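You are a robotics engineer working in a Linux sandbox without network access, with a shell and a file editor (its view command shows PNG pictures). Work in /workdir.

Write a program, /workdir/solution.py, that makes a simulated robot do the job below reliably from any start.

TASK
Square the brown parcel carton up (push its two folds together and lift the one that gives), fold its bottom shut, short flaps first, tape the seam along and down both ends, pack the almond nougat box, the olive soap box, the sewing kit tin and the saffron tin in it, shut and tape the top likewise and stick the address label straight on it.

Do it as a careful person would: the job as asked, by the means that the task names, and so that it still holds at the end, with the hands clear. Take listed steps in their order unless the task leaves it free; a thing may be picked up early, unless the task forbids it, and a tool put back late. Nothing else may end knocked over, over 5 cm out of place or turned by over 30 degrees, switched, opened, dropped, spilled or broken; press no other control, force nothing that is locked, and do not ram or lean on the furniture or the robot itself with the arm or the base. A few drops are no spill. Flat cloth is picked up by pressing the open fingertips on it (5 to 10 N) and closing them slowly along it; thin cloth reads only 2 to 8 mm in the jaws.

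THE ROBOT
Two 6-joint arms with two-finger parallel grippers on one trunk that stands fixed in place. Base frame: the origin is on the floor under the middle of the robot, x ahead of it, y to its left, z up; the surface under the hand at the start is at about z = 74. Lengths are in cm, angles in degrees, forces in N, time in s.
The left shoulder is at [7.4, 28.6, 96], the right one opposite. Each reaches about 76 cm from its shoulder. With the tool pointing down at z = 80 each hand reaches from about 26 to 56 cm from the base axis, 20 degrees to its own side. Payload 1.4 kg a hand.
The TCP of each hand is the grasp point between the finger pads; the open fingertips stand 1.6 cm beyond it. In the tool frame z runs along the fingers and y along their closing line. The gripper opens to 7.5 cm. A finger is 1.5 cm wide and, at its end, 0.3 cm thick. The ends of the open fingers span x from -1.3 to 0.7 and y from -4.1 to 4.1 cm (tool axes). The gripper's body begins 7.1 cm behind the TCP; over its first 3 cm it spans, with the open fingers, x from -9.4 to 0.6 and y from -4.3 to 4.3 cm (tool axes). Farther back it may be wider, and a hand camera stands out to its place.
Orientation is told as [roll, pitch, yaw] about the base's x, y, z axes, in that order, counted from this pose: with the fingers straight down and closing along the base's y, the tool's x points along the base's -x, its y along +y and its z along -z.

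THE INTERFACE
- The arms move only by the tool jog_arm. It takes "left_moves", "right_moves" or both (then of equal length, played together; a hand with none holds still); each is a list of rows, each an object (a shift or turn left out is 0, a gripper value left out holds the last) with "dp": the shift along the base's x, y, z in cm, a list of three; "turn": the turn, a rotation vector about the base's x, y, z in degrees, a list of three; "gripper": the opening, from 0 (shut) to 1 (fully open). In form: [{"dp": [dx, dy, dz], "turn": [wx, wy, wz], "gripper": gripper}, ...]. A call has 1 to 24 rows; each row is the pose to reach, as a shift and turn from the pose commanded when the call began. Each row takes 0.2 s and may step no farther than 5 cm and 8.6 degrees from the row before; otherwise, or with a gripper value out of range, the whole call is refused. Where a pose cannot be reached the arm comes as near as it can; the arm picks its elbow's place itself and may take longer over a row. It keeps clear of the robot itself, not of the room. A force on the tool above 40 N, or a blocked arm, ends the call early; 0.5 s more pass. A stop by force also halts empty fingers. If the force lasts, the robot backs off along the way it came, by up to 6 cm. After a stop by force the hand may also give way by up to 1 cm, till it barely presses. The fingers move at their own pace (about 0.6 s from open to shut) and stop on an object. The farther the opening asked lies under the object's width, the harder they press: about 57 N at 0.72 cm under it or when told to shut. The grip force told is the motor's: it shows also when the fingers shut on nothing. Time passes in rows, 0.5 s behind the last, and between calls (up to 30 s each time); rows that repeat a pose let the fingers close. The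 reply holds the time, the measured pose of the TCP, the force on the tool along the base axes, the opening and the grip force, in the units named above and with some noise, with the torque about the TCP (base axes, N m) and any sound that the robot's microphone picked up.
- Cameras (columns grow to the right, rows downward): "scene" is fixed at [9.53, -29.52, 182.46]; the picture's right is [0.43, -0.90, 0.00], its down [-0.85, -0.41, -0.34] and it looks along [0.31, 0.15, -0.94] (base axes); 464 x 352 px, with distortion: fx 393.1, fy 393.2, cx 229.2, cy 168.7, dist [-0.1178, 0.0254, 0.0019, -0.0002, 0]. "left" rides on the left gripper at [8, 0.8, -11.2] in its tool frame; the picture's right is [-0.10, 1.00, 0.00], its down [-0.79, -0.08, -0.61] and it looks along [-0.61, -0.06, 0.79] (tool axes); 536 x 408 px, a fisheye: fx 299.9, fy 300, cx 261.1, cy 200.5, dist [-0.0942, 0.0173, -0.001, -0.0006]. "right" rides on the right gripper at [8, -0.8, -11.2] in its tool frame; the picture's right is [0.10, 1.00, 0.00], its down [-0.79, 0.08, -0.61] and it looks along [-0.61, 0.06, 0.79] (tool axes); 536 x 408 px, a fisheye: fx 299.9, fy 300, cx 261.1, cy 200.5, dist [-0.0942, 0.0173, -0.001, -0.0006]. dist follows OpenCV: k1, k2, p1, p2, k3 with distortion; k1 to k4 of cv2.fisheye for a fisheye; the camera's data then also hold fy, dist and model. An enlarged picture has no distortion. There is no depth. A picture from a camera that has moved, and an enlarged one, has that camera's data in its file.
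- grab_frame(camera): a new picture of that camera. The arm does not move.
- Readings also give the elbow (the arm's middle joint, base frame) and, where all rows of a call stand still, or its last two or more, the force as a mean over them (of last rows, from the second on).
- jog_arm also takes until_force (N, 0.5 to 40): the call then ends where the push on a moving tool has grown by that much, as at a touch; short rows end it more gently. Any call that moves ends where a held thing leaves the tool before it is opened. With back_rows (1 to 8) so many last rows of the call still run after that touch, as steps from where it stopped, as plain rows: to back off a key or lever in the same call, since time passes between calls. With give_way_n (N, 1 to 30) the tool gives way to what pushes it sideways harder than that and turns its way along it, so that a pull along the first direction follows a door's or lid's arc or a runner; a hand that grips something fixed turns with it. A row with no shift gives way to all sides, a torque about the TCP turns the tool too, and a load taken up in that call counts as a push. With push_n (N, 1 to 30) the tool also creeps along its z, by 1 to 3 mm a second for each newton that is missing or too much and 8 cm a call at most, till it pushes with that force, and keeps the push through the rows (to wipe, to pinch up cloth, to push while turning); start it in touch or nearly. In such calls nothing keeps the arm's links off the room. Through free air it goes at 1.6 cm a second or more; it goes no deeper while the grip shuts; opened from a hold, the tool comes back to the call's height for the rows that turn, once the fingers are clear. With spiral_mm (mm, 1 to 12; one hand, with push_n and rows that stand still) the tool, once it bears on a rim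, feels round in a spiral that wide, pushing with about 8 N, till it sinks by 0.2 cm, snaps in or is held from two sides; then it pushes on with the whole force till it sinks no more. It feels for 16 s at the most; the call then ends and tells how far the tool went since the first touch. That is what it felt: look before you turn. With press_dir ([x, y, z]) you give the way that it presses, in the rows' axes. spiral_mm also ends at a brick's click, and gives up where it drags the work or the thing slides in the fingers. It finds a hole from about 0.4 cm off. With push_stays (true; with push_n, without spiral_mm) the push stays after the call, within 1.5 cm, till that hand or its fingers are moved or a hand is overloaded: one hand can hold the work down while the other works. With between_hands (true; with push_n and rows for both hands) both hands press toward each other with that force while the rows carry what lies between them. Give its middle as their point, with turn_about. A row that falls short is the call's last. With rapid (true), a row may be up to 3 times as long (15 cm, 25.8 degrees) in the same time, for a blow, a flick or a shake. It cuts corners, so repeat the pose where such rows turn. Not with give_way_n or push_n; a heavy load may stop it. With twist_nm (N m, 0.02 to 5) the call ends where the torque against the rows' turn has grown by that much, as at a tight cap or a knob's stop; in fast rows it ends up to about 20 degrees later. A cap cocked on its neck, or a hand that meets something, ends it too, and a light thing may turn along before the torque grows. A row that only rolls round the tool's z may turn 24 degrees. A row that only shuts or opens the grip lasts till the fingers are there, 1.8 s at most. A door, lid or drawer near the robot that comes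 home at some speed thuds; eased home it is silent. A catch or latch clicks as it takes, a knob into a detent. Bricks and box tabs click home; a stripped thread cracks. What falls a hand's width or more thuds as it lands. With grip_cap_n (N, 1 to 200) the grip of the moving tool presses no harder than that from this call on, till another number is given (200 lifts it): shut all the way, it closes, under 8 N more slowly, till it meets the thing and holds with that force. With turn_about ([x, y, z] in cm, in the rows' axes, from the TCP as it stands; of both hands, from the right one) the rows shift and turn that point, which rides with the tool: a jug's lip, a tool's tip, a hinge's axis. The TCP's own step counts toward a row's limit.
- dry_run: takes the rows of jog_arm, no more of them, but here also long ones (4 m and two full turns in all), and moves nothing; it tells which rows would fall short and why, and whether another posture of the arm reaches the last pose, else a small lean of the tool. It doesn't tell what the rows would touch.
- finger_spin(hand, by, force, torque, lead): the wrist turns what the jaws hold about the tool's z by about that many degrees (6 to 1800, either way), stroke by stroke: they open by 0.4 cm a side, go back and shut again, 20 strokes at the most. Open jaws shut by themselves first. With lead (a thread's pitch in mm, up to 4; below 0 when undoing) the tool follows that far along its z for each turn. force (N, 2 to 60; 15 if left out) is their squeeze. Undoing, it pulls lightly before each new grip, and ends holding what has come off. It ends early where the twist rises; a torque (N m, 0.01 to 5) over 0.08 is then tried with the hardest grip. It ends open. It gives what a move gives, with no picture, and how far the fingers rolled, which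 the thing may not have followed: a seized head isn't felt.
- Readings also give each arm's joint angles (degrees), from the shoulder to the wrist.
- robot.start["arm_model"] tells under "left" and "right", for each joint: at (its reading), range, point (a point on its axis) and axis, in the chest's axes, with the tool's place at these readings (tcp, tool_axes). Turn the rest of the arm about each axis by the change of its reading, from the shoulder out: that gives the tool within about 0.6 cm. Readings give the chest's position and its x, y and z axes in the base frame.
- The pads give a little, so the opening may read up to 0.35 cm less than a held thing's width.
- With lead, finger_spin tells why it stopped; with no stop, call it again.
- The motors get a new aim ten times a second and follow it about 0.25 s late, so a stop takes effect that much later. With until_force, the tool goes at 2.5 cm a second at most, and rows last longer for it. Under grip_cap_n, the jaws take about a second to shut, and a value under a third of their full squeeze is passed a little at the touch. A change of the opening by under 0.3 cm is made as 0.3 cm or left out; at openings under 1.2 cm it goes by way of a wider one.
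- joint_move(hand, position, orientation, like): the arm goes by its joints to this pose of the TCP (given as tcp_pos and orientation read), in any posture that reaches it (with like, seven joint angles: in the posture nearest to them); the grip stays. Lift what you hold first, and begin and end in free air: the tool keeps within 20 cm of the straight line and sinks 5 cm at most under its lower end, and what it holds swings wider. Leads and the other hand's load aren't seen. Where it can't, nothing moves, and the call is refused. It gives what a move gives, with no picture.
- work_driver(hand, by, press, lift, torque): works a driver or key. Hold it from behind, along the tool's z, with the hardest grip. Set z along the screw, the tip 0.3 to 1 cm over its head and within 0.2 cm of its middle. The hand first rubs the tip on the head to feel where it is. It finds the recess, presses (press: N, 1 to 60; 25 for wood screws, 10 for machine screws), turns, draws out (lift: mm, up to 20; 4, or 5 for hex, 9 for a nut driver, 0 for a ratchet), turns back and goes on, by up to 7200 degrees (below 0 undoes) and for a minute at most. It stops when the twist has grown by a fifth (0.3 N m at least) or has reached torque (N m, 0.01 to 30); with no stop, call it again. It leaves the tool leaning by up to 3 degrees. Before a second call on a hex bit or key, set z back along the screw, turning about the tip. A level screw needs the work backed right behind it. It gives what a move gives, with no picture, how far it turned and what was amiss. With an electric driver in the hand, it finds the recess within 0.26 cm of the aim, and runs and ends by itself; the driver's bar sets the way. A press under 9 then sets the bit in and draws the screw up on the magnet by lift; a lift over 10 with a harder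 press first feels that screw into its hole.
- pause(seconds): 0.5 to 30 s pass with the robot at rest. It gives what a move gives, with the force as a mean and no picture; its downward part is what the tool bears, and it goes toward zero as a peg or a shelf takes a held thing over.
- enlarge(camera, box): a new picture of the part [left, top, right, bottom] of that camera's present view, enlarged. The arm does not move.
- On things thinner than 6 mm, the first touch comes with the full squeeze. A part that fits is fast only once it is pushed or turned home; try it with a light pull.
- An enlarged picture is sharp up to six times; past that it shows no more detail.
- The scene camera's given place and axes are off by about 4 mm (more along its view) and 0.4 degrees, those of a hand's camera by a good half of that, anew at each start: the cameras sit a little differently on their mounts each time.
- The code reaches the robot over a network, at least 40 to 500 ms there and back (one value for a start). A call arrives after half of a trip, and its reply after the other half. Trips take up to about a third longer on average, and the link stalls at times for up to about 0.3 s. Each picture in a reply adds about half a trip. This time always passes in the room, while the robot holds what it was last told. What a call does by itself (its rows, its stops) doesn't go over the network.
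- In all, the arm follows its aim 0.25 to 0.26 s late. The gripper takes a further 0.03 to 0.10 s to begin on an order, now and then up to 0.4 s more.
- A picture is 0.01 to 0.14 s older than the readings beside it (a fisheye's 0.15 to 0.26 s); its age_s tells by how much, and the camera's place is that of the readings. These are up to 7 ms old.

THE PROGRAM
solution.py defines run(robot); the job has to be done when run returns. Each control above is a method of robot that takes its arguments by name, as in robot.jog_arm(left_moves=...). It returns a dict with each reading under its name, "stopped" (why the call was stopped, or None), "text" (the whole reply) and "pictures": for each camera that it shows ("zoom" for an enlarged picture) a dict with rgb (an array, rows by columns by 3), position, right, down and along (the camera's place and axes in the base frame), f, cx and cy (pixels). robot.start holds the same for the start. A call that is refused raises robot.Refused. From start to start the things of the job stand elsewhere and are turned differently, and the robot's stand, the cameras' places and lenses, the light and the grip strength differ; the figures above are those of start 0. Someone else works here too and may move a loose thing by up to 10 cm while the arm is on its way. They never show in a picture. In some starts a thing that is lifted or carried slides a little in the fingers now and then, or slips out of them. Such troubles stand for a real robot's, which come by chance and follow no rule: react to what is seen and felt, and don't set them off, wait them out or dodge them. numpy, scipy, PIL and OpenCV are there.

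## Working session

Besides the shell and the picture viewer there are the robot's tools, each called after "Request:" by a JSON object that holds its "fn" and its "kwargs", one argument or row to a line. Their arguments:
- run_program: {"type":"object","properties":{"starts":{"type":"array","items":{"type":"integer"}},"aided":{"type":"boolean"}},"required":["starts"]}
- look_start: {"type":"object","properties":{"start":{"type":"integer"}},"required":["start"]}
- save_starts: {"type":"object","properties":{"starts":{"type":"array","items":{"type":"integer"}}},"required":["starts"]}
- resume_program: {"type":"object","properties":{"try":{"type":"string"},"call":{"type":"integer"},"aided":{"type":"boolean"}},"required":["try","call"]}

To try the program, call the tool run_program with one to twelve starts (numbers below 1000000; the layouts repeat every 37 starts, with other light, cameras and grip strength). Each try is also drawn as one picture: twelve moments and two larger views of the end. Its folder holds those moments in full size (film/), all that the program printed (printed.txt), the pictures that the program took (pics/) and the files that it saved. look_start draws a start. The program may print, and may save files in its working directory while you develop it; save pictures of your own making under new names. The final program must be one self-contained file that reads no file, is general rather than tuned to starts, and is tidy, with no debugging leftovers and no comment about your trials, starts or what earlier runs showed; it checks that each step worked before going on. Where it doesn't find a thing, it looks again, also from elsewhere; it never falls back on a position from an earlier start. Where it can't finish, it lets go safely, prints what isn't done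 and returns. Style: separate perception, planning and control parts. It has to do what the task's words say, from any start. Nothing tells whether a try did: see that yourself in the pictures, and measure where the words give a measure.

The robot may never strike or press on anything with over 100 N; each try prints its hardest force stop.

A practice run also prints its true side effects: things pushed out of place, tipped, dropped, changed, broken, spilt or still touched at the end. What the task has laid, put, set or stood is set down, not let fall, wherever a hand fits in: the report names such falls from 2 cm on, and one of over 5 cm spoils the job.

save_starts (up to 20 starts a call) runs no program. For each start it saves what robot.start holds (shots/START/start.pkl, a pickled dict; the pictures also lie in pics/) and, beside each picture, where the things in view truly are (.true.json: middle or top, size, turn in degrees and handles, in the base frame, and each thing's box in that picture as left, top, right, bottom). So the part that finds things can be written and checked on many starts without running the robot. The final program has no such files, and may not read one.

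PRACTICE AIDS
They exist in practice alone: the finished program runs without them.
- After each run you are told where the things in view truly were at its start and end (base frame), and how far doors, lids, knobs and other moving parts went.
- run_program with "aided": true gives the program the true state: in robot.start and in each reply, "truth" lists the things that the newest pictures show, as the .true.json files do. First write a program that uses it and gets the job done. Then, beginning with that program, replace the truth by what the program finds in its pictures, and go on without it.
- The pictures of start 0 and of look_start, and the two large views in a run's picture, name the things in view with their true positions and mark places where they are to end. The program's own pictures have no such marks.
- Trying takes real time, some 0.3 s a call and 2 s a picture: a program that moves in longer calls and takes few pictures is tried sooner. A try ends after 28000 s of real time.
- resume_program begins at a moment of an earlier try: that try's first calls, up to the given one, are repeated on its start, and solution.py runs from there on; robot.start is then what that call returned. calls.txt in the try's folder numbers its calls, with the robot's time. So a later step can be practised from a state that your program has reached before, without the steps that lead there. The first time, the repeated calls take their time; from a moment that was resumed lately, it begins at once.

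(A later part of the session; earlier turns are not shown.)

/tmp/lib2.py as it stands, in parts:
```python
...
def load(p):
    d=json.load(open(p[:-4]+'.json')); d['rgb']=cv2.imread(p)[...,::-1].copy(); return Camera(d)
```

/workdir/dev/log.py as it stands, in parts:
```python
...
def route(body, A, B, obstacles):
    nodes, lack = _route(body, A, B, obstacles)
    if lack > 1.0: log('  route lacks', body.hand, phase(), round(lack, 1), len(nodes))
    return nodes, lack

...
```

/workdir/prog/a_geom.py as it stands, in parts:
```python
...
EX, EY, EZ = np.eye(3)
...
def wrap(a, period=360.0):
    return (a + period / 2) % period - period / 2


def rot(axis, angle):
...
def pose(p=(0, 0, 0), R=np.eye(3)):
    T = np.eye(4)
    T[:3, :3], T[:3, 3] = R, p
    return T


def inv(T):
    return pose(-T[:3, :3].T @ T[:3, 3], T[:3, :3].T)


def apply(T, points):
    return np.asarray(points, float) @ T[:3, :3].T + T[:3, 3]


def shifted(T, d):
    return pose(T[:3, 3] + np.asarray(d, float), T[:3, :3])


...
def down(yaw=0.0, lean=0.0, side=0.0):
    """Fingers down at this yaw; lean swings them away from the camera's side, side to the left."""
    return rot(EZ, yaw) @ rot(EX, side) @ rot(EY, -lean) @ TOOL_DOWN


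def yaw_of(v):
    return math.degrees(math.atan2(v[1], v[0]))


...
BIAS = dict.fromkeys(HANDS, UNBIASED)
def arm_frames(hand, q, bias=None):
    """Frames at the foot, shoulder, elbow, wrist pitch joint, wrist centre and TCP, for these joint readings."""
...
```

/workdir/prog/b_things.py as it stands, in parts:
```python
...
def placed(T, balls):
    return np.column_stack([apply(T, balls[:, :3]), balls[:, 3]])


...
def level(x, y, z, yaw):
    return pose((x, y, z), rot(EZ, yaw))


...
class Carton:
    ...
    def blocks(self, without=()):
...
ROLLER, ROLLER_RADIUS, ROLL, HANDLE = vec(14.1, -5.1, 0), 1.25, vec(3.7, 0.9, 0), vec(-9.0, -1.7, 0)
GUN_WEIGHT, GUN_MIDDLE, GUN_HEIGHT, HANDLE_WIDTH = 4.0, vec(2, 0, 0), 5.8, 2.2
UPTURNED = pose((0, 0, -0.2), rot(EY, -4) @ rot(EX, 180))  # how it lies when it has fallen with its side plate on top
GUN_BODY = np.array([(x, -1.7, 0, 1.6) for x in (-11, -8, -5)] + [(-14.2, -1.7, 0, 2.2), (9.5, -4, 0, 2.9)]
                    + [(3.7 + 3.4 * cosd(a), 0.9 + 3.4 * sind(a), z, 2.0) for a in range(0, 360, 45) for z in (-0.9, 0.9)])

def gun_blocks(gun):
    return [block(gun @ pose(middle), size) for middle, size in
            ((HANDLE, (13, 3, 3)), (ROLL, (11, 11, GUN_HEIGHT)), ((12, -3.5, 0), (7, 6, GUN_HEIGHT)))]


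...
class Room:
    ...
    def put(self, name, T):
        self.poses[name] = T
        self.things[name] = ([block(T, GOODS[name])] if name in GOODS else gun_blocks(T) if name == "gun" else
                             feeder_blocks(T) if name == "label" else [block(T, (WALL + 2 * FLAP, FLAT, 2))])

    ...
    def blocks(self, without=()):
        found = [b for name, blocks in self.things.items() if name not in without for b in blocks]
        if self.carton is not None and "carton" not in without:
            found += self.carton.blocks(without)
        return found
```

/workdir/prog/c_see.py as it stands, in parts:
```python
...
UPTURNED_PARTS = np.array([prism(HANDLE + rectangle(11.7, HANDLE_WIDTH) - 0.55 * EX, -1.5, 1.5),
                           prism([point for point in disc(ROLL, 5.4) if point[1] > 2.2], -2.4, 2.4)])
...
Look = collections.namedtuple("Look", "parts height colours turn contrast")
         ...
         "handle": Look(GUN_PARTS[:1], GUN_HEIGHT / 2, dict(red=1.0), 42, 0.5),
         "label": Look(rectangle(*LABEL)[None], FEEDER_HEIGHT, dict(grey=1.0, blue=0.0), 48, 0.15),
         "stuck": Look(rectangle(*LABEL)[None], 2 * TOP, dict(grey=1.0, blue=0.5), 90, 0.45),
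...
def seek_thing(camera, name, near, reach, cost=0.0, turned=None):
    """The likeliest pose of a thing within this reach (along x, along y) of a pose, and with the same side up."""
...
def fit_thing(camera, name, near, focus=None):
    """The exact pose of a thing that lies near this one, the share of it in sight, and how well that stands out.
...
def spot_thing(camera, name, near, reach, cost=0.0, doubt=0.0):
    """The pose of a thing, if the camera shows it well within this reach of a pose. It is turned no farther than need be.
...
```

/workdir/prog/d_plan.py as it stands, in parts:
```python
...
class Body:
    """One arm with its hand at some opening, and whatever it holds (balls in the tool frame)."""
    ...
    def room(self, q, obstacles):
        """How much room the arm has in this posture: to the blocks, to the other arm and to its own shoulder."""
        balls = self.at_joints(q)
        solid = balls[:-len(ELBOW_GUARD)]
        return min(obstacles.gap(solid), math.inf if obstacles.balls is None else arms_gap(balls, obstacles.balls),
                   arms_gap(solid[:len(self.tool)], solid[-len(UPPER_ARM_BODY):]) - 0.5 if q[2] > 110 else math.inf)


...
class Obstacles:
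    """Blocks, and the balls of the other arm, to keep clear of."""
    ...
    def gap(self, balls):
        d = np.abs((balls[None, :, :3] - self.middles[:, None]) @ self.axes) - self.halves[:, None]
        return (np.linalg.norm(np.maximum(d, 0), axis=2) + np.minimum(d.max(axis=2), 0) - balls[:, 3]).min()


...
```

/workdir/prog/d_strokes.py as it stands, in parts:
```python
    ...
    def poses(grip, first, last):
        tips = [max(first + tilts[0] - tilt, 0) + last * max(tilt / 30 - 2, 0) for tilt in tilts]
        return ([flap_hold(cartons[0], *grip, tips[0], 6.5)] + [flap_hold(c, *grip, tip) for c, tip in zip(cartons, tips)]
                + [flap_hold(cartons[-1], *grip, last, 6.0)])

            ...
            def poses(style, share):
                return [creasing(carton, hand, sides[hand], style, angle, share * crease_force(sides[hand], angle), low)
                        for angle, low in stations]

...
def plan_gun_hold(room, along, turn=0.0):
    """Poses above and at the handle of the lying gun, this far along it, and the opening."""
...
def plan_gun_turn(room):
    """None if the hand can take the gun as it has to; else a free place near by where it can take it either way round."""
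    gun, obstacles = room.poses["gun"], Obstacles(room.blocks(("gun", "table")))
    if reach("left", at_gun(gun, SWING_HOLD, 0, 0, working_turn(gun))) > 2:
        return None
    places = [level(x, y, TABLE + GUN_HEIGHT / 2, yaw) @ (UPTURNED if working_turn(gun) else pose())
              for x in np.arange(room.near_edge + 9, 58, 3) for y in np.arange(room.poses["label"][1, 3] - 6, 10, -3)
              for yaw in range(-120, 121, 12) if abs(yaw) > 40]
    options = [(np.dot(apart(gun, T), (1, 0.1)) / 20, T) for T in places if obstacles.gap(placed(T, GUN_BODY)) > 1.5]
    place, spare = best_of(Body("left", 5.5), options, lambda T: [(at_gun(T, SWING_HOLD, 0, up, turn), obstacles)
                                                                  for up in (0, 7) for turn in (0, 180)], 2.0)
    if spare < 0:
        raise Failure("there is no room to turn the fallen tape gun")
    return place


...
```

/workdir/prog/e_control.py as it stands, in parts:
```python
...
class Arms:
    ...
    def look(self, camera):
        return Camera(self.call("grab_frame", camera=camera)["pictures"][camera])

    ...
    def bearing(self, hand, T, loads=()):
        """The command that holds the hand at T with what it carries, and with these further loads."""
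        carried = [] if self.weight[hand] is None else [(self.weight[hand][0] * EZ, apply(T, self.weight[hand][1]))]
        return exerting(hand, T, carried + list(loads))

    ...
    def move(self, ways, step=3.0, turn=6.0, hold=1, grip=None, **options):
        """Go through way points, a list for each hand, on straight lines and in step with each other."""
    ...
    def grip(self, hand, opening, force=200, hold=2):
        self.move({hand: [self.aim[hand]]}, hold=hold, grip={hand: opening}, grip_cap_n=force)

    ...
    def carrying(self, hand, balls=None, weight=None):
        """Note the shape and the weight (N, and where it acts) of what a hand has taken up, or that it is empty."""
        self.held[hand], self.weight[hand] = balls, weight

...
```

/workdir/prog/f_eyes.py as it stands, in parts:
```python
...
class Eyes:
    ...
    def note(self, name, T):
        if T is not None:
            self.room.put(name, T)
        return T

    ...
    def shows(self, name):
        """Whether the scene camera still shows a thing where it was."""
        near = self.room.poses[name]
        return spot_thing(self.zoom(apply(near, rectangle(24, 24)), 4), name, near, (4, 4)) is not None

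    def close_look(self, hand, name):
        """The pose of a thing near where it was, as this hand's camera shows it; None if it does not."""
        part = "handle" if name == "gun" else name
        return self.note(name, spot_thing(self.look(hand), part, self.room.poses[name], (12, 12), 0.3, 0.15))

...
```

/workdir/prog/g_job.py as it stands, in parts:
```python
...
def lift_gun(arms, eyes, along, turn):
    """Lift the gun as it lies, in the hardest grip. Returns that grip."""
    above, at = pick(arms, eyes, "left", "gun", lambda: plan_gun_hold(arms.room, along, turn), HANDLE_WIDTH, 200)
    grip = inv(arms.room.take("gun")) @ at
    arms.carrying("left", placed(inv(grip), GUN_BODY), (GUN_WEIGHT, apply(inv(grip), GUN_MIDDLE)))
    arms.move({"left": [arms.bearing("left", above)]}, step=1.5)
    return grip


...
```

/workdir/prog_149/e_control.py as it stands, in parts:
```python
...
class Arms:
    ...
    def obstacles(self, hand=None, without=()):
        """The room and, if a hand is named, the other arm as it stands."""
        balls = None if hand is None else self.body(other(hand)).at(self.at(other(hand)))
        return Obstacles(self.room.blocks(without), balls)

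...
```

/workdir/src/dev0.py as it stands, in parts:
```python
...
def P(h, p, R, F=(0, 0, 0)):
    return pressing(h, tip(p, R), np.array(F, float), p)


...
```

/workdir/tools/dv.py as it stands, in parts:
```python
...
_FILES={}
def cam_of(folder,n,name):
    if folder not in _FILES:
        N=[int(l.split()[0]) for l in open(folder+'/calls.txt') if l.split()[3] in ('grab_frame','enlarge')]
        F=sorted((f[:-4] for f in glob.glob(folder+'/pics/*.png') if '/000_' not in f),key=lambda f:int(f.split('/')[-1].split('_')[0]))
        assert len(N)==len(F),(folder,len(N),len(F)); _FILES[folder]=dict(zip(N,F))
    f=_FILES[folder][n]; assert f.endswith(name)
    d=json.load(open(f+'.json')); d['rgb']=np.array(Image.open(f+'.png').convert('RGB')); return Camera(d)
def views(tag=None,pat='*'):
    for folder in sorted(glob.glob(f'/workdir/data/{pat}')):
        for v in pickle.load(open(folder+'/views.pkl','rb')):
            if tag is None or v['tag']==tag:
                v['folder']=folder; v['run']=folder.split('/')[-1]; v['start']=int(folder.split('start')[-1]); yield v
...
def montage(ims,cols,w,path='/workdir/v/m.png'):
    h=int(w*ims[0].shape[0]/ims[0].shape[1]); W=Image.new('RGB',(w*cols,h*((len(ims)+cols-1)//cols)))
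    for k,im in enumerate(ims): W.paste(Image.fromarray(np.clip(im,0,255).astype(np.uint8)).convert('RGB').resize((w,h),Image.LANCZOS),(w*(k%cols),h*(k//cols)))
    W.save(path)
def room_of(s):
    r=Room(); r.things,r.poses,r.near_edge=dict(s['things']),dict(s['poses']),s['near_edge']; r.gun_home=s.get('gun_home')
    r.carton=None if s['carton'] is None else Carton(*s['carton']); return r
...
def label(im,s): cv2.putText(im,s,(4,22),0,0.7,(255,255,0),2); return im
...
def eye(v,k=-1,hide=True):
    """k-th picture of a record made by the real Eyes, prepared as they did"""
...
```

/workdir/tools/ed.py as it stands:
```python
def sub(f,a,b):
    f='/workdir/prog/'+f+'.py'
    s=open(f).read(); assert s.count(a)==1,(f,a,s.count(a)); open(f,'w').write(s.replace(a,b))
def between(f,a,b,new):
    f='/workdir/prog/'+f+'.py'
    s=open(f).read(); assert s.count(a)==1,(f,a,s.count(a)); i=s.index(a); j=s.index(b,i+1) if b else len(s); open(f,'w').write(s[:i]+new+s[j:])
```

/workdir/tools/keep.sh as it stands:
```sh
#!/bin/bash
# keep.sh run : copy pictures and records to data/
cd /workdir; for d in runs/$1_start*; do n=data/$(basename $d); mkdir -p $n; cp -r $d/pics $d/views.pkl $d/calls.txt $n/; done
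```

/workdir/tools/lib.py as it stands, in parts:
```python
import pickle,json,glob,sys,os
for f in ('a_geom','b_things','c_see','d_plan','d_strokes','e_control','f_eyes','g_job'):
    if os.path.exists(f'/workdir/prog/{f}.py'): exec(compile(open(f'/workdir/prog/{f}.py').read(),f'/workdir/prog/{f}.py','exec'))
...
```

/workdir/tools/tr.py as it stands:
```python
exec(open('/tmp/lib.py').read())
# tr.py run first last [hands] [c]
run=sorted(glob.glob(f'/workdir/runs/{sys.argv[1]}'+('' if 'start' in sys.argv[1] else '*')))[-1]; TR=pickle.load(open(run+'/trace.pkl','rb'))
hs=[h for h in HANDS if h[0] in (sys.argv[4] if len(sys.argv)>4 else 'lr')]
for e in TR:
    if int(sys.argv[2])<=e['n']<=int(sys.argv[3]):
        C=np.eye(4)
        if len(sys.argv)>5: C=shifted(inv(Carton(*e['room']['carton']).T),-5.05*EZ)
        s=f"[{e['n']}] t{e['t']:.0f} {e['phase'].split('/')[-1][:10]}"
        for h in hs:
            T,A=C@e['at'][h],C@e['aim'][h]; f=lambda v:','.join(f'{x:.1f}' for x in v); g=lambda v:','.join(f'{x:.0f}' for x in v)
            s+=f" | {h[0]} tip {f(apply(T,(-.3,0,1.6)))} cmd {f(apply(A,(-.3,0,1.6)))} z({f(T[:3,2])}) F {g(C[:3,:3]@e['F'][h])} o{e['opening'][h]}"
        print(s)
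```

```bash
cd /workdir; tools/keep.sh 152; cut -c1-190 runs/152_start28/log.txt; cat runs/152_start28/printed.txt
```

```text
== 3 test [165] t520
  [167] gun_grip [-10.2, -1.3, 0.2] -16.0 true [-10.7, -1.3, 0.4] -18.6 roller err [1.1, 0.4, 0.8]
  [177] find gun [45.2, 28.9] -51 err [0.9, 0.1, 0.2] 1
  [179] close_look gun [44.1, 29.7] -53 err [-0.4, 0.7, 0.2] 0
  [181] close_look gun [44.5, 29.2] -53 err [-0.1, 0.1, 0.2] -0
  [189] find gun [50.2, 29.0] -9 err [0.5, -0.0, 0.2] 0
---- test state reached
  [190] carton _step [44.4, 2.8, -47.0, 90.0] moved [0.0, 0.0, -0.3] err [0.2, -0.1, 0.8] corner 88/87.7 tilt 90 dz -0.1 {'near': 53, 'left': 92, 'right': 99, 'far': 53} 
  [192] close_look gun [49.3, 29.2] -10 err [-0.3, 0.2, 0.2] -1
  [194] close_look gun [49.3, 28.7] -11 err [-0.3, -0.2, 0.2] -2
  [202] find gun [43.4, 29.7] -43 err [0.6, -0.1, 0.2] 1
  [203] carton _step [44.4, 2.8, -47.0, 90.0] moved [0.0, 0.0, 0.0] err [0.2, -0.1, 0.8] corner 88/87.7 tilt 90 dz -0.1 {'near': 53, 'left': 92, 'right': 99, 'far': 53} 
  [206] close_look gun [43.0, 29.7] -44 err [0.2, -0.1, 0.2] 0
  [208] close_look gun [42.6, 29.8] -45 err [-0.2, -0.0, 0.2] -1
  STOP 210 take_gun/lift_gun stopped in row 5 (left hand): the held thing left the tool; the commanded pose is now the measured one
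  SHORT 213 take_gun/travel left  row 15 (row 15: joint 4 at its end (1 is at the shoulder); short by 1.4 cm and 0.0 degrees)
  [221] find gun [42.8, 30.2] -47 err [0.6, -0.1, 0.2] 1
  [222] carton _step [44.4, 2.8, -47.0, 90.0] moved [0.0, 0.0, 0.0] err [0.2, -0.1, 0.8] corner 88/87.7 tilt 90 dz -0.1 {'near': 53, 'left': 92, 'right': 99, 'far': 53} 
  [225] close_look gun [41.4, 31.1] -48 err [-0.8, 0.8, 0.2] -0
  [227] close_look gun [40.6, 31.7] -49 err [-1.6, 1.4, 0.2] -1
  [229] close_look gun [40.9, 31.5] -48 err [-1.3, 1.2, 0.2] -0
  [238] gun_grip [-11.4, -1.3, 0.2] -11.3 true [-11.3, -1.5, -0.3] -10.4 roller err [-0.8, 0.3, -0.4]
  [245] sight_roller read err [-1.0, 0.9, -0.2] seen err [0.2, 0.5, -0.2] true n 0.7
  [247] gun_grip [-11.4, -1.3, 0.2] -8.5 true [-11.7, -1.0, -0.5] -10.7 roller err [0.7, 0.3, -0.3]
  [248] sight_roller read err [0.2, 0.7, -0.3] seen err [0.3, 0.6, -0.6] true n -0.4
  [263] gun_grip [-13.5, -2.2, 0.4] 42.6 true [-13.2, -1.4, -0.8] 40.8 roller err [-0.4, 1.1, -0.2]
  [270] carton taped [32.4, -6.3, -8.7, 90.0] moved [-12.0, -9.0, 38.3] err [0.1, -0.1, -0.4] corner 90/89.5 tilt 90 dz -0.4 {'left': 92, 'near': 53, 'far': 54, 'right': 99} 
  [270] seam_covered close=False False
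  [275] carton taped [33.1, -4.3, -10.7, 90.0] moved [0.7, 2.0, -2.0] err [0.8, 1.9, -2.4] corner 80/89.5 tilt 90 dz -0.4 {'left': 92, 'near': 53, 'far': 54, 'right': 99} 
  [275] seam_covered close=True False
  [275] taped () False
  [276] find gun [53.4, 26.7] 1 no truth
  [277] carton _step [32.4, -6.3, -8.5, 90.0] moved [-0.6, -2.0, 2.3] err [0.2, -0.1, -0.1] corner 89/89.5 tilt 90 dz -0.4 {'left': 92, 'near': 53, 'far': 54, 'right': 99} 
  [283] carton settle [37.1, 8.8, -35.0, 90.0] moved [-6.9, 5.8, 14.0] err [0.3, -0.1, 1.1] corner 88/87.7 tilt 90 dz -0.0 {'near': 53, 'left': 92, 'far': 51, 'right': 99} 
  [290] carton settle [44.0, 3.5, -50.5, 90.0] moved [0.0, 0.5, -1.5] err [0.7, 0.2, 0.6] corner 84/87.7 tilt 90 dz -0.1 {'near': 53, 'left': 92, 'right': 99, 'far': 51} 
  [292] close_look gun [52.8, 26.6] 0 err [-0.0, -0.2, 0.0] -1
  [294] close_look gun [52.9, 26.9] 2 err [0.1, 0.1, 0.0] 0
  [300] gun_grip [-9.8, -1.3, 0.2] -3.0 true [-9.6, -1.4, 0.1] -1.1 roller err [-0.7, 0.5, -0.6]
  [307] sight_roller read err [-0.8, 0.9, -0.3] seen err [0.4, 0.6, -0.5] true n 0.4
  [309] gun_grip [-9.6, -1.3, 0.2] -0.0 true [-8.5, 0.4, -0.2] -0.2 roller err [-0.2, 0.3, -1.3]
  [310] sight_roller read err [0.2, 0.8, -0.8] seen err [0.3, 0.5, -1.0] true n -0.8
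  [320] sight_roller read err [0.5, 0.5, -0.2] seen err [0.2, -0.5, 0.1] true n 0.1
  [322] sight_roller read err [0.3, 0.4, -0.1] seen err [0.3, -0.4, 0.0] true n -0.2
  [324] sight_roller read err [0.6, -0.0, 0.1] seen err [0.4, 0.2, 0.1] true n -1.0
  HEARD 330 last_wall/roll snap
  [339] gun_grip [-10.9, -1.0, 0.2] 37.9 true [-10.9, -1.5, -0.3] 40.3 roller err [-1.5, -0.0, 0.5]
  [346] carton taped [43.6, 3.2, -50.5, 90.0] moved [-0.5, -0.2, 0.0] err [0.2, -0.1, 0.6] corner 88/87.7 tilt 90 dz -0.1 {'near': 90, 'left': 92, 'right': 99, 'far': 90} 
  [346] seam_covered close=False True
  [350] taped () True
  [353] find gun [53.1, 26.7] 2 no truth
== done [353] t1026
Taping broke off: the tape gun has left the seam
```

```bash
cd /workdir; export OMP_NUM_THREADS=1 OPENBLAS_NUM_THREADS=1; python3 tools/tr.py 152_start28 239 258 | cut -c1-250; echo; python3 tools/tr.py 152_start28 301 319 | cut -c1-250; cat > /tmp/a.py <<'E'
exec(open('/workdir/tools/dv.py').read())
for v in views('close_look','152_start28'):
    t=v['truth'].get('red tape gun'); near=v['before']['room']['poses']['gun']
    if near[2,2]>0: continue
    cam=eye(v,0); o=[]
    for name in ('handle','upturned'):
        T,sh,c=fit_thing(cam,name,seek_thing(cam,name,near,(12,12),0.3)); o.append((np.round(T[:2,3]-t['centre'][:2],1).tolist(),round(wrap(yaw_of(T[:3,0])-t['yaw'])),round(float(sh),2),round(float(c),2)))
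    print(v['n'],o)
E
python3 /tmp/a.py
```

```text
[240] t716 travel | l tip 59.4,14.6,126.9 cmd 58.7,14.9,130.8 z(0.7,-0.7,0.2) F -4,1,-6 o2.17 | r tip 18.6,-50.8,104.9 cmd 18.6,-50.9,104.8 z(0.3,-0.4,-0.9) F -1,1,-0 o0.0
[242] t725 travel | l tip 59.4,14.7,126.9 cmd 58.7,14.9,130.8 z(0.7,-0.7,0.2) F -2,0,-5 o2.17 | r tip 42.8,1.2,102.1 cmd 42.8,1.3,101.9 z(0.4,0.3,-0.9) F -4,-3,-3 o7.44
[243] t728 use_gun | l tip 59.4,14.7,126.9 cmd 58.7,14.9,130.8 z(0.7,-0.7,0.2) F -2,1,-6 o2.17 | r tip 42.1,0.6,93.0 cmd 39.6,-1.5,88.3 z(0.3,0.3,-0.9) F 0,-0,13 o7.41
[244] t730 roll | l tip 59.4,14.7,126.9 cmd 58.7,14.9,130.8 z(0.7,-0.7,0.2) F -2,0,-5 o2.17 | r tip 42.1,0.6,93.0 cmd 39.6,-1.5,88.3 z(0.3,0.3,-0.9) F 1,-1,13 o7.41
[246] t735 roll | l tip 71.4,25.7,113.5 cmd 71.2,25.8,116.6 z(0.7,-0.7,0.1) F -4,-2,-4 o2.17 | r tip 42.1,0.6,93.0 cmd 39.6,-1.5,88.3 z(0.3,0.3,-0.9) F 1,-1,12 o7.41
[249] t740 roll | l tip 71.6,25.9,105.2 cmd 71.8,26.1,107.7 z(0.7,-0.7,0.1) F 2,-0,-3 o2.17 | r tip 42.1,0.6,93.0 cmd 39.6,-1.5,88.3 z(0.3,0.3,-0.9) F 1,0,12 o7.41
[250] t741 roll | l tip 72.0,25.7,104.7 cmd 72.2,25.6,107.7 z(0.7,-0.7,0.1) F -4,0,-5 o2.17 | r tip 42.1,0.6,93.0 cmd 39.6,-1.5,88.3 z(0.3,0.3,-0.9) F 2,-0,13 o7.41
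[251] t743 roll | l tip 69.7,21.9,101.9 cmd 69.6,21.7,104.7 z(0.7,-0.7,0.1) F 3,0,-5 o2.17 | r tip 42.1,0.6,93.0 cmd 39.6,-1.5,88.3 z(0.3,0.3,-0.9) F 2,-1,12 o7.41
[252] t745 roll | l tip 68.4,20.6,107.2 cmd 68.3,20.4,110.2 z(0.7,-0.7,0.1) F -2,0,-4 o2.17 | r tip 42.1,0.6,93.0 cmd 39.6,-1.5,88.3 z(0.3,0.3,-0.9) F 2,-2,13 o7.41
[253] t748 roll | l tip 59.5,13.4,125.1 cmd 58.6,13.5,129.3 z(0.7,-0.7,0.1) F -1,1,-7 o2.17 | r tip 42.1,0.6,92.9 cmd 39.6,-1.5,88.3 z(0.3,0.3,-0.9) F -1,-2,12 o7.41
[254] t749 roll | l tip 56.6,10.7,125.3 cmd 55.7,10.9,129.5 z(0.7,-0.7,0.1) F 8,-0,1 o2.17 | r tip 42.1,0.6,93.0 cmd 39.6,-1.5,88.3 z(0.3,0.3,-0.9) F 1,-1,12 o7.41
[255] t751 withdraw | l tip 56.6,10.8,125.2 cmd 55.7,10.9,129.5 z(0.7,-0.7,0.1) F 3,-0,-2 o2.17 | r tip 42.0,0.6,97.5 cmd 42.1,0.6,97.5 z(0.3,0.3,-0.9) F -2,-1,-0 o7.44
[257] t758 travel | l tip 56.6,10.7,125.2 cmd 55.7,10.9,129.5 z(0.7,-0.7,0.1) F 3,-0,-3 o2.17 | r tip 18.8,-51.1,104.9 cmd 18.6,-50.9,104.8 z(0.3,-0.4,-0.9) F 1,-0,1 o7.44
[258] t763 travel | l tip 53.3,25.8,114.3 cmd 53.3,25.9,118.9 z(1.0,0.0,0.1) F 0,-0,-3 o2.17 | r tip 18.8,-51.1,104.9 cmd 18.6,-50.9,104.8 z(0.3,-0.4,-0.9) F 1,-1,1 o7.44

[302] t893 travel | l tip 59.6,14.3,124.9 cmd 59.2,14.4,128.7 z(0.6,-0.8,0.0) F -3,0,-6 o2.17 | r tip 18.7,-50.9,104.8 cmd 18.6,-50.9,104.8 z(0.3,-0.4,-0.9) F 0,0,-1 o0.0
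[304] t900 travel | l tip 59.6,14.3,124.9 cmd 59.2,14.4,128.7 z(0.6,-0.8,0.0) F -2,-0,-6 o2.17 | r tip 42.0,2.1,102.1 cmd 42.4,2.1,101.9 z(0.4,0.3,-0.9) F -1,-3,-2 o7.5
[305] t904 use_gun | l tip 59.6,14.3,124.9 cmd 59.2,14.4,128.7 z(0.6,-0.8,0.0) F -3,0,-6 o2.17 | r tip 41.4,1.5,93.2 cmd 39.2,-0.7,88.3 z(0.4,0.3,-0.9) F 0,0,13 o7.44
[306] t905 roll | l tip 59.6,14.3,124.9 cmd 59.2,14.4,128.7 z(0.6,-0.8,0.0) F -2,1,-6 o2.17 | r tip 41.4,1.5,93.2 cmd 39.2,-0.7,88.3 z(0.4,0.3,-0.9) F 0,-0,13 o7.44
[308] t910 roll | l tip 71.5,24.0,110.0 cmd 70.7,23.8,114.6 z(0.6,-0.8,-0.0) F 6,1,-4 o2.17 | r tip 41.4,1.5,93.2 cmd 39.2,-0.7,88.3 z(0.4,0.3,-0.9) F 0,0,12 o7.44
[311] t915 roll | l tip 71.6,24.0,102.0 cmd 71.8,24.1,106.0 z(0.6,-0.8,-0.0) F -12,-2,-7 o2.17 | r tip 41.4,1.5,93.2 cmd 39.2,-0.7,88.3 z(0.4,0.3,-0.9) F 0,1,13 o7.44
[312] t916 roll | l tip 72.1,23.8,103.5 cmd 72.2,23.5,106.0 z(0.6,-0.8,-0.0) F 6,1,-3 o2.17 | r tip 41.4,1.5,93.2 cmd 39.2,-0.7,88.3 z(0.4,0.3,-0.9) F 1,-0,13 o7.44
[313] t918 roll | l tip 70.6,22.2,101.9 cmd 69.0,19.8,103.3 z(0.6,-0.8,-0.0) F 6,4,-3 o2.17 | r tip 41.4,1.5,93.2 cmd 39.2,-0.7,88.3 z(0.4,0.3,-0.9) F 1,0,14 o7.44
[314] t920 roll | l tip 70.8,22.1,106.3 cmd 68.7,19.7,108.9 z(0.6,-0.8,-0.0) F 2,3,-8 o2.17 | r tip 41.4,1.5,93.2 cmd 39.2,-0.7,88.3 z(0.4,0.3,-0.9) F -0,0,14 o7.47
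[315] t924 roll | l tip 66.3,19.0,113.6 cmd 65.8,18.7,116.8 z(0.6,-0.8,-0.0) F 4,0,-3 o2.17 | r tip 41.4,1.5,93.2 cmd 39.2,-0.7,88.3 z(0.4,0.3,-0.9) F -0,-0,13 o7.47
[316] t926 roll | l tip 66.3,19.0,112.2 cmd 66.7,19.0,112.2 z(0.6,-0.8,-0.0) F 3,1,3 o2.17 | r tip 41.4,1.5,93.2 cmd 39.2,-0.7,88.3 z(0.4,0.3,-0.9) F 0,-1,13 o7.47
[317] t929 roll | l tip 57.8,12.0,115.0 cmd 57.9,11.8,114.6 z(0.6,-0.8,-0.0) F 5,1,3 o2.17 | r tip 41.4,1.5,93.2 cmd 39.2,-0.7,88.3 z(0.4,0.3,-0.9) F -0,-0,13 o7.47
[318] t931 use_gun | l tip 57.8,12.0,115.0 cmd 57.9,11.8,114.6 z(0.6,-0.8,-0.0) F 3,1,2 o2.17 | r tip 42.1,2.1,96.4 cmd 42.4,2.1,96.4 z(0.4,0.3,-0.9) F -2,-2,-2 o7.5
[319] t935 use_gun | l tip 57.8,12.0,115.0 cmd 57.9,11.8,114.6 z(0.6,-0.8,-0.0) F 2,0,2 o2.17 | r tip 48.9,-1.5,92.8 cmd 49.1,-3.2,86.1 z(-0.1,0.9,-0.4) F 1,0,12 o0.0Traceback (most recent call last):
  File "/tmp/a.py", line 5, in <module>
    cam=eye(v,0); o=[]
  File "<string>", line 53, in eye
  File "<string>", line 9, in cam_of
AssertionError: ('/workdir/data/152_start28', 80, 45)
```

```bash
cd /workdir; export OMP_NUM_THREADS=1 OPENBLAS_NUM_THREADS=1; python3 tools/tr.py 152_start28 230 240 l | cut -c1-150; python3 - <<'E'
import re
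s=open('/workdir/tools/dv.py').read()
s=s.replace("        assert len(N)==len(F),(folder,len(N),len(F)); _FILES[folder]=dict(zip(N,F))","        _FILES[folder]=dict(zip(N,F)) if len(N)==len(F) else dict(zip([n-1 for n in N[-len(F):]],F))")
open('/workdir/tools/dv.py','w').write(s)
E
cat > /tmp/a.py <<'E'
exec(open('/workdir/tools/dv.py').read())
ims=[]
for v in views('close_look','152_start28'):
    t=v['truth'].get('red tape gun'); near=v['before']['room']['poses']['gun']
    if near[2,2]>0: continue
    cam=eye(v,0); o=[]
    for name in ('handle','upturned'):
        T,sh,c=fit_thing(cam,name,seek_thing(cam,name,near,(12,12),0.3)); o.append((np.round(T[:2,3]-t['centre'][:2],1).tolist(),round(wrap(yaw_of(T[:3,0])-t['yaw'])),round(float(sh),2),round(float(c),2)))
    print(v['n'],o)
    if v['n'] in (206,208,229): ims.append(label(np.ascontiguousarray(cam.rgb),str(v['n'])))
for v in views(None,'152_start28'):
    if v['n'] in (222,245,248,270,307) and v['pics']: ims.append(label(np.ascontiguousarray(eye(v,0).rgb),str(v['n'])))
montage(ims,4,400)
E
python3 /tmp/a.py
```

```text
[230] t683 pick | l tip 35.2,40.2,74.9 cmd 35.4,40.3,74.8 z(0.0,-0.0,-1.0) F -1,1,2 o2.17
[231] t685 lift_gun | l tip 34.8,40.5,81.4 cmd 36.7,39.7,82.8 z(-0.0,0.0,-1.0) F -0,1,-6 o2.17
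[235] t706 travel | l tip 55.4,27.0,116.6 cmd 53.6,27.0,122.0 z(0.9,-0.0,0.4) F 0,-0,-4 o2.17
[236] t708 take_gun | l tip 55.2,26.9,116.8 cmd 53.6,27.0,122.0 z(0.9,0.0,0.5) F 0,1,-3 o2.2
[237] t709 take_gun | l tip 55.2,26.9,116.9 cmd 53.6,27.0,122.0 z(0.9,0.0,0.5) F -0,-0,-3 o2.17
[240] t716 travel | l tip 59.4,14.6,126.9 cmd 58.7,14.9,130.8 z(0.7,-0.7,0.2) F -4,1,-6 o2.17
179 [([-0.4, 0.7], 0, 0.99, 0.9), ([-0.5, -0.1], -3, 0.47, 0.9)]
181 [([-0.1, 0.1], 0, 0.91, 0.84), ([0.1, -0.1], 0, 0.24, 0.87)]
192 [([-0.3, 0.2], -1, 1.0, 0.89), ([-0.3, -0.6], -5, 0.5, 0.85)]
194 [([-0.3, -0.2], -2, 0.94, 0.89), ([0.9, -0.2], -2, 0.25, 0.92)]
206 [([0.2, -0.1], 0, 1.0, 0.77), ([-0.1, -0.2], -1, 0.41, 0.92)]
208 [([-0.2, -0.0], -1, 1.0, 0.72), ([0.2, -0.3], 0, 0.31, 0.87)]
225 [([-0.8, 0.8], 0, 1.0, 0.78), ([-0.1, -0.2], -1, 0.39, 0.94)]
227 [([-1.6, 1.4], -1, 1.0, 0.79), ([-0.1, 0.0], 0, 0.35, 1.07)]
229 [([-1.3, 1.2], 0, 1.0, 0.77), ([-0.7, 0.4], -1, 0.29, 1.04)]
```

View /workdir/v/m.png

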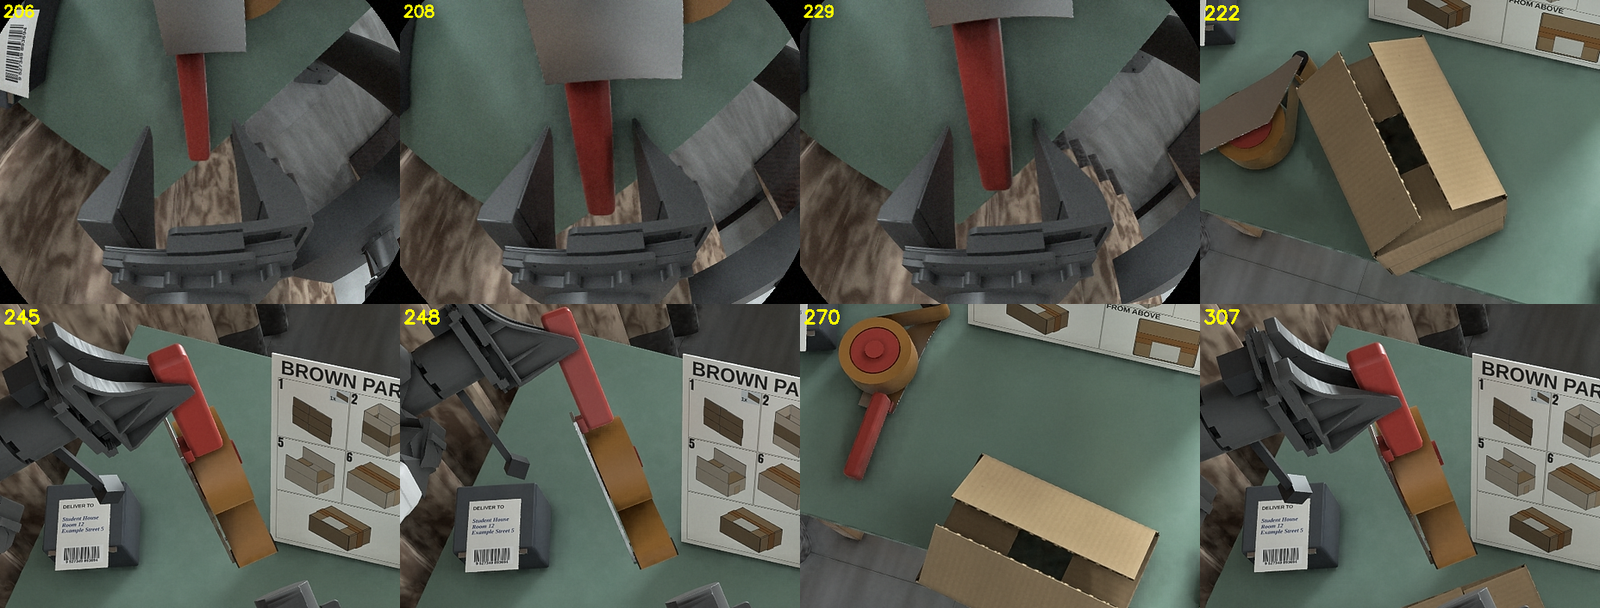

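```bash
cd /workdir; export OMP_NUM_THREADS=1 OPENBLAS_NUM_THREADS=1; cat > /tmp/e.py <<'E'
exec(open('/workdir/tools/ed.py').read())
sub('c_see','''         "label": Look(''','''         "upturned handle": Look(UPTURNED_PARTS[:1], GUN_HEIGHT / 2 - 0.2, dict(red=1.0), 42, 0.5),
         "label": Look(''')
sub('f_eyes','''        part = "handle" if name == "gun" else name
        return self.note(name, spot_thing(self.look(hand), part, self.room.poses[name], (12, 12), 0.3, 0.15))''','''        near = self.room.poses[name]
        part = name if name != "gun" else "handle" if near[2, 2] > 0 else "upturned handle"
        return self.note(name, spot_thing(self.look(hand), part, near, (12, 12), 0.3, 0.15))''')
sub('g_job','''    """Lift the gun as it lies, in the hardest grip. Returns that grip."""''','''    """Lift the gun as it lies, in the hardest grip, in which it may still droop. Returns that grip."""''')
sub('g_job','''    arms.carrying("left", placed(inv(grip), GUN_BODY), (GUN_WEIGHT, apply(inv(grip), GUN_MIDDLE)))
    arms.move({"left": [arms.bearing("left", above)]}, step=1.5)''','''    drooping = [placed(pose(R=rot(EY, droop if turn else -droop)) @ inv(grip), GUN_BODY) for droop in (0, 20, 40)]
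    arms.carrying("left", np.vstack(drooping), (GUN_WEIGHT, apply(inv(grip), GUN_MIDDLE)))
    arms.move({"left": [arms.bearing("left", above)]}, step=1.5)''')
E
python3 /tmp/e.py; cat > /tmp/a.py <<'E'
exec(open('/workdir/tools/dv.py').read())
ims=[]
for v in views('close_look','152_start28'):
    t=v['truth'].get('red tape gun'); near=v['before']['room']['poses']['gun']
    if near[2,2]>0: continue
    cam=eye(v,0); o=[]
    for name in ('handle','upturned handle'):
        T,sh,c=fit_thing(cam,name,seek_thing(cam,name,near,(12,12),0.3)); o.append((np.round(T[:2,3]-t['centre'][:2],1).tolist(),round(wrap(yaw_of(T[:3,0])-t['yaw'])),round(float(sh),2),round(float(c),2)))
    print(v['n'],o)
for run,g in (('149_start28',(46.1,29.7,-33)),('149_start3',(51.9,38.6,-24)),('145_start31',(34,13.4,-172)),('149_start28',(46,27,20)),('149_start2',(48,30,0)),('149_start5',(44,30,10)),('149_start14',(50,30,-10)),('149_start21',(50,30,-10)),('149_start19',(50,30,-10))):
    S=pickle.load(open(f'/workdir/runs/{run}/snaps.pkl','rb'))[3]; BIAS.update(S['bias']); room=room_of(S['room'])
    room.put('gun',level(*g[:2],76.9,g[2])@UPTURNED); P=plan_gun_turn(room)
    def go(along,turn,goal):
        above,at,_=plan_gun_hold(room,along,turn); grip=inv(room.poses['gun'])@at
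        D=[placed(pose(R=rot(EY,d if turn else -d))@inv(grip),GUN_BODY) for d in (0,20,40)]
        b=Body('left',2.2,np.vstack(D)); low=[round(placed(at,d)[:,2].min()) for d in D]
        nodes,lack=route(b,above,goal(grip),Obstacles(room.blocks(('gun',)))); print(run,low,'route',round(lack,1),[np.round(arm_frames('left',q)[-1][:3,3]).tolist() for q in nodes])
    if P is not None: go(-8.5,0,lambda grip:shifted(P@grip,7*EZ)); room.put('gun',P)
    go(-9.6,180,lambda grip:pose((54,27,116),down(0,118)))
E
python3 /tmp/a.py
```

```text
179 [([-0.4, 0.7], 0, 0.99, 0.9), ([0.2, -0.2], 0, 0.99, 0.93)]
181 [([-0.1, 0.1], 0, 0.91, 0.84), ([0.1, 0.0], 0, 0.94, 0.8)]
192 [([-0.3, 0.2], -1, 1.0, 0.89), ([0.5, 0.1], 0, 1.0, 0.93)]
194 [([-0.3, -0.2], -2, 0.94, 0.89), ([0.9, -0.2], -1, 0.94, 0.87)]
206 [([0.2, -0.1], 0, 1.0, 0.77), ([-0.1, 0.0], 0, 1.0, 0.85)]
208 [([-0.2, -0.0], -1, 1.0, 0.72), ([-0.2, 0.1], 0, 1.0, 0.8)]
225 [([-0.8, 0.8], 0, 1.0, 0.78), ([-0.2, 0.1], 0, 1.0, 0.87)]
227 [([-1.6, 1.4], -1, 1.0, 0.79), ([-0.7, 0.8], 0, 1.0, 0.88)]
229 [([-1.3, 1.2], 0, 1.0, 0.77), ([-0.3, 0.0], -1, 1.0, 0.88)]
149_start28 [76, 74, 72] route 0.0 [[40.0, 36.0, 83.0], [38.0, 37.0, 83.0]]
149_start28 [76, 74, 73] route 0.0 [[38.0, 38.0, 83.0], [38.0, 38.0, 89.0], [38.0, 38.0, 105.0], [54.0, 27.0, 129.0], [54.0, 27.0, 116.0]]
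149_start3 [76, 74, 72] route 0.0 [[45.0, 44.0, 83.0], [44.0, 42.0, 83.0]]
149_start3 [76, 74, 73] route 0.0 [[44.0, 43.0, 83.0], [44.0, 43.0, 105.0], [54.0, 27.0, 122.0], [54.0, 27.0, 116.0]]
145_start31 [76, 74, 73] route 0.0 [[44.0, 13.0, 83.0], [48.0, 27.0, 123.0], [54.0, 27.0, 116.0]]
149_start28 [76, 74, 72] route 0.0 [[37.0, 26.0, 83.0], [33.0, 22.0, 83.0]]
149_start28 [76, 74, 73] route 0.0 [[32.0, 21.0, 83.0], [32.0, 21.0, 96.0], [54.0, 27.0, 138.0], [54.0, 27.0, 116.0]]
149_start2 [76, 74, 72] route 0.0 [[40.0, 32.0, 83.0], [35.0, 26.0, 83.0]]
149_start2 [76, 74, 73] route 0.0 [[34.0, 25.0, 83.0], [34.0, 25.0, 105.0], [54.0, 27.0, 116.0]]
149_start5 [76, 74, 72] route 0.0 [[35.0, 30.0, 83.0], [39.0, 39.0, 83.0]]
149_start5 [76, 74, 73] route 0.0 [[39.0, 40.0, 83.0], [39.0, 40.0, 96.0], [54.0, 27.0, 138.0], [54.0, 27.0, 116.0]]
149_start14 [76, 74, 72] route 0.0 [[42.0, 33.0, 83.0], [37.0, 39.0, 83.0]]
149_start14 [76, 74, 73] route 0.0 [[37.0, 40.0, 83.0], [37.0, 40.0, 105.0], [54.0, 27.0, 138.0], [54.0, 27.0, 116.0]]
149_start21 [76, 74, 72] route 0.0 [[42.0, 33.0, 83.0], [42.0, 33.0, 89.0], [58.0, 36.0, 96.0], [58.0, 36.0, 83.0]]
149_start21 [76, 74, 73] route 0.0 [[58.0, 37.0, 83.0], [54.0, 27.0, 116.0]]
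149_start19 [76, 74, 72] route 0.0 [[42.0, 33.0, 83.0], [39.0, 40.0, 83.0]]
149_start19 [76, 74, 73] route 0.0 [[38.0, 41.0, 83.0], [38.0, 41.0, 96.0], [54.0, 27.0, 138.0], [54.0, 27.0, 116.0]]
```

```bash
cd /workdir; export OMP_NUM_THREADS=1 OPENBLAS_NUM_THREADS=1; cat > /tmp/e.py <<'E'
exec(open('/workdir/tools/ed.py').read())
sub('g_job','''rot(EY, droop if turn else -droop)) @ inv(grip), GUN_BODY)''','''rot(EY, -droop if turn else droop)) @ inv(grip), WHOLE_GUN)''')
sub('b_things','''

def gun_blocks''','''WHOLE_GUN = np.vstack([GUN_BODY, (*ROLLER, 2.6)])


def gun_blocks''')
sub('d_strokes','''if obstacles.gap(placed(T, GUN_BODY)) > 1.5]''','''if obstacles.gap(placed(T, WHOLE_GUN)) > 1.2]''')
E
python3 /tmp/e.py; sed -i 's/rot(EY,d if turn else -d))@inv(grip),GUN_BODY/rot(EY,-d if turn else d))@inv(grip),WHOLE_GUN/; /^for v in views/,/print(v\[/d' /tmp/a.py; python3 /tmp/a.py; sed -n '/^def seam_hold/,/^def edge_hold/p;/^def plan_taping/,/^def /p' prog/d_strokes.py
```

```text
149_start28 [76, 70, 63] route 0.0 [[40.0, 36.0, 83.0], [38.0, 37.0, 83.0]]
149_start28 [76, 70, 62] route 0.0 [[38.0, 38.0, 83.0], [54.0, 27.0, 116.0]]
149_start3 [76, 70, 63] route 0.0 [[45.0, 44.0, 83.0], [44.0, 42.0, 83.0]]
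149_start3 [76, 70, 62] route 0.0 [[44.0, 43.0, 83.0], [54.0, 27.0, 116.0]]
145_start31 [76, 70, 62] route 0.0 [[44.0, 13.0, 83.0], [44.0, 13.0, 100.0], [54.0, 27.0, 116.0]]
149_start28 [76, 70, 63] route 0.0 [[37.0, 26.0, 83.0], [33.0, 22.0, 83.0]]
149_start28 [76, 70, 62] route 0.0 [[32.0, 21.0, 83.0], [54.0, 27.0, 116.0]]
149_start2 [76, 70, 63] route 0.0 [[40.0, 32.0, 83.0], [37.0, 42.0, 89.0], [37.0, 42.0, 83.0]]
149_start2 [76, 70, 62] route 0.0 [[36.0, 43.0, 83.0], [54.0, 27.0, 116.0]]
149_start5 [76, 70, 63] route 0.0 [[35.0, 30.0, 83.0], [35.0, 30.0, 89.0], [39.0, 39.0, 83.0]]
149_start5 [76, 70, 62] route 0.0 [[39.0, 40.0, 83.0], [54.0, 27.0, 116.0]]
149_start14 [76, 70, 63] route 0.0 [[42.0, 33.0, 83.0], [37.0, 39.0, 83.0]]
149_start14 [76, 70, 62] route 0.0 [[37.0, 40.0, 83.0], [54.0, 27.0, 116.0]]
149_start21 [76, 70, 63] route 0.0 [[42.0, 33.0, 83.0], [58.0, 36.0, 89.0], [58.0, 36.0, 83.0]]
149_start21 [76, 70, 62] route 0.4 [[58.0, 37.0, 83.0], [58.0, 37.0, 105.0], [54.0, 27.0, 116.0]]
149_start19 [76, 70, 63] route 0.0 [[42.0, 33.0, 83.0], [39.0, 40.0, 83.0]]
149_start19 [76, 70, 62] route 0.0 [[38.0, 41.0, 83.0], [54.0, 27.0, 116.0]]
def seam_hold(carton, along, style, force=0.0, off=0.0):
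    """Command for the open right hand to press both long flaps down."""
    turn, lean = style
    R = rot(carton.T[:3, 0], lean) @ down(carton.yaw + 90 + turn)
    return pushing("right", apply(carton.T, (0, -along, TOP + off)), R, -EZ, force)


def edge_hold(carton, along, R, force=0.0, off=0.0):
def plan_taping(room, carton, grip):
    """How the right hand holds the shut carton for the first and for the last leg of the tape."""
    first, last = (Obstacles(room.blocks(("carton",)), gun_sweep(carton, grip, leg)) for leg in (FIRST_LEG, LAST_LEG))
    options = [(abs(along - 3) / 8 + abs(lean - 30) / 80 + abs(turn) / 400, (along, (turn, lean)))
               for along in (1, 3, 5, 7) for lean in (0, 15, 30, 45) for turn in (0, 180)]
    seam = best_of(Body("right", 7.5), options, lambda hold: [
        (seam_hold(carton, *hold, force, off), first) for force, off in ((0, 8), (0, 0), (12, 0))])[0]
    options = [(cost + abs(along) / 12, (along, R)) for along in (0, -4, 4, 7) for cost, R in tool_options(20, 20, 45)]
    edge = best_of(Body("right"), options + [(0.5, hold) for hold in FLAT_HOLDS], lambda hold: [
        (edge_hold(carton, *hold, force, off), last) for force, off in ((0, 3), (0, 0), (12, 0))], 2.0)[0]
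    return seam, edge


def plan_last_wall(room, carton, grip):
```

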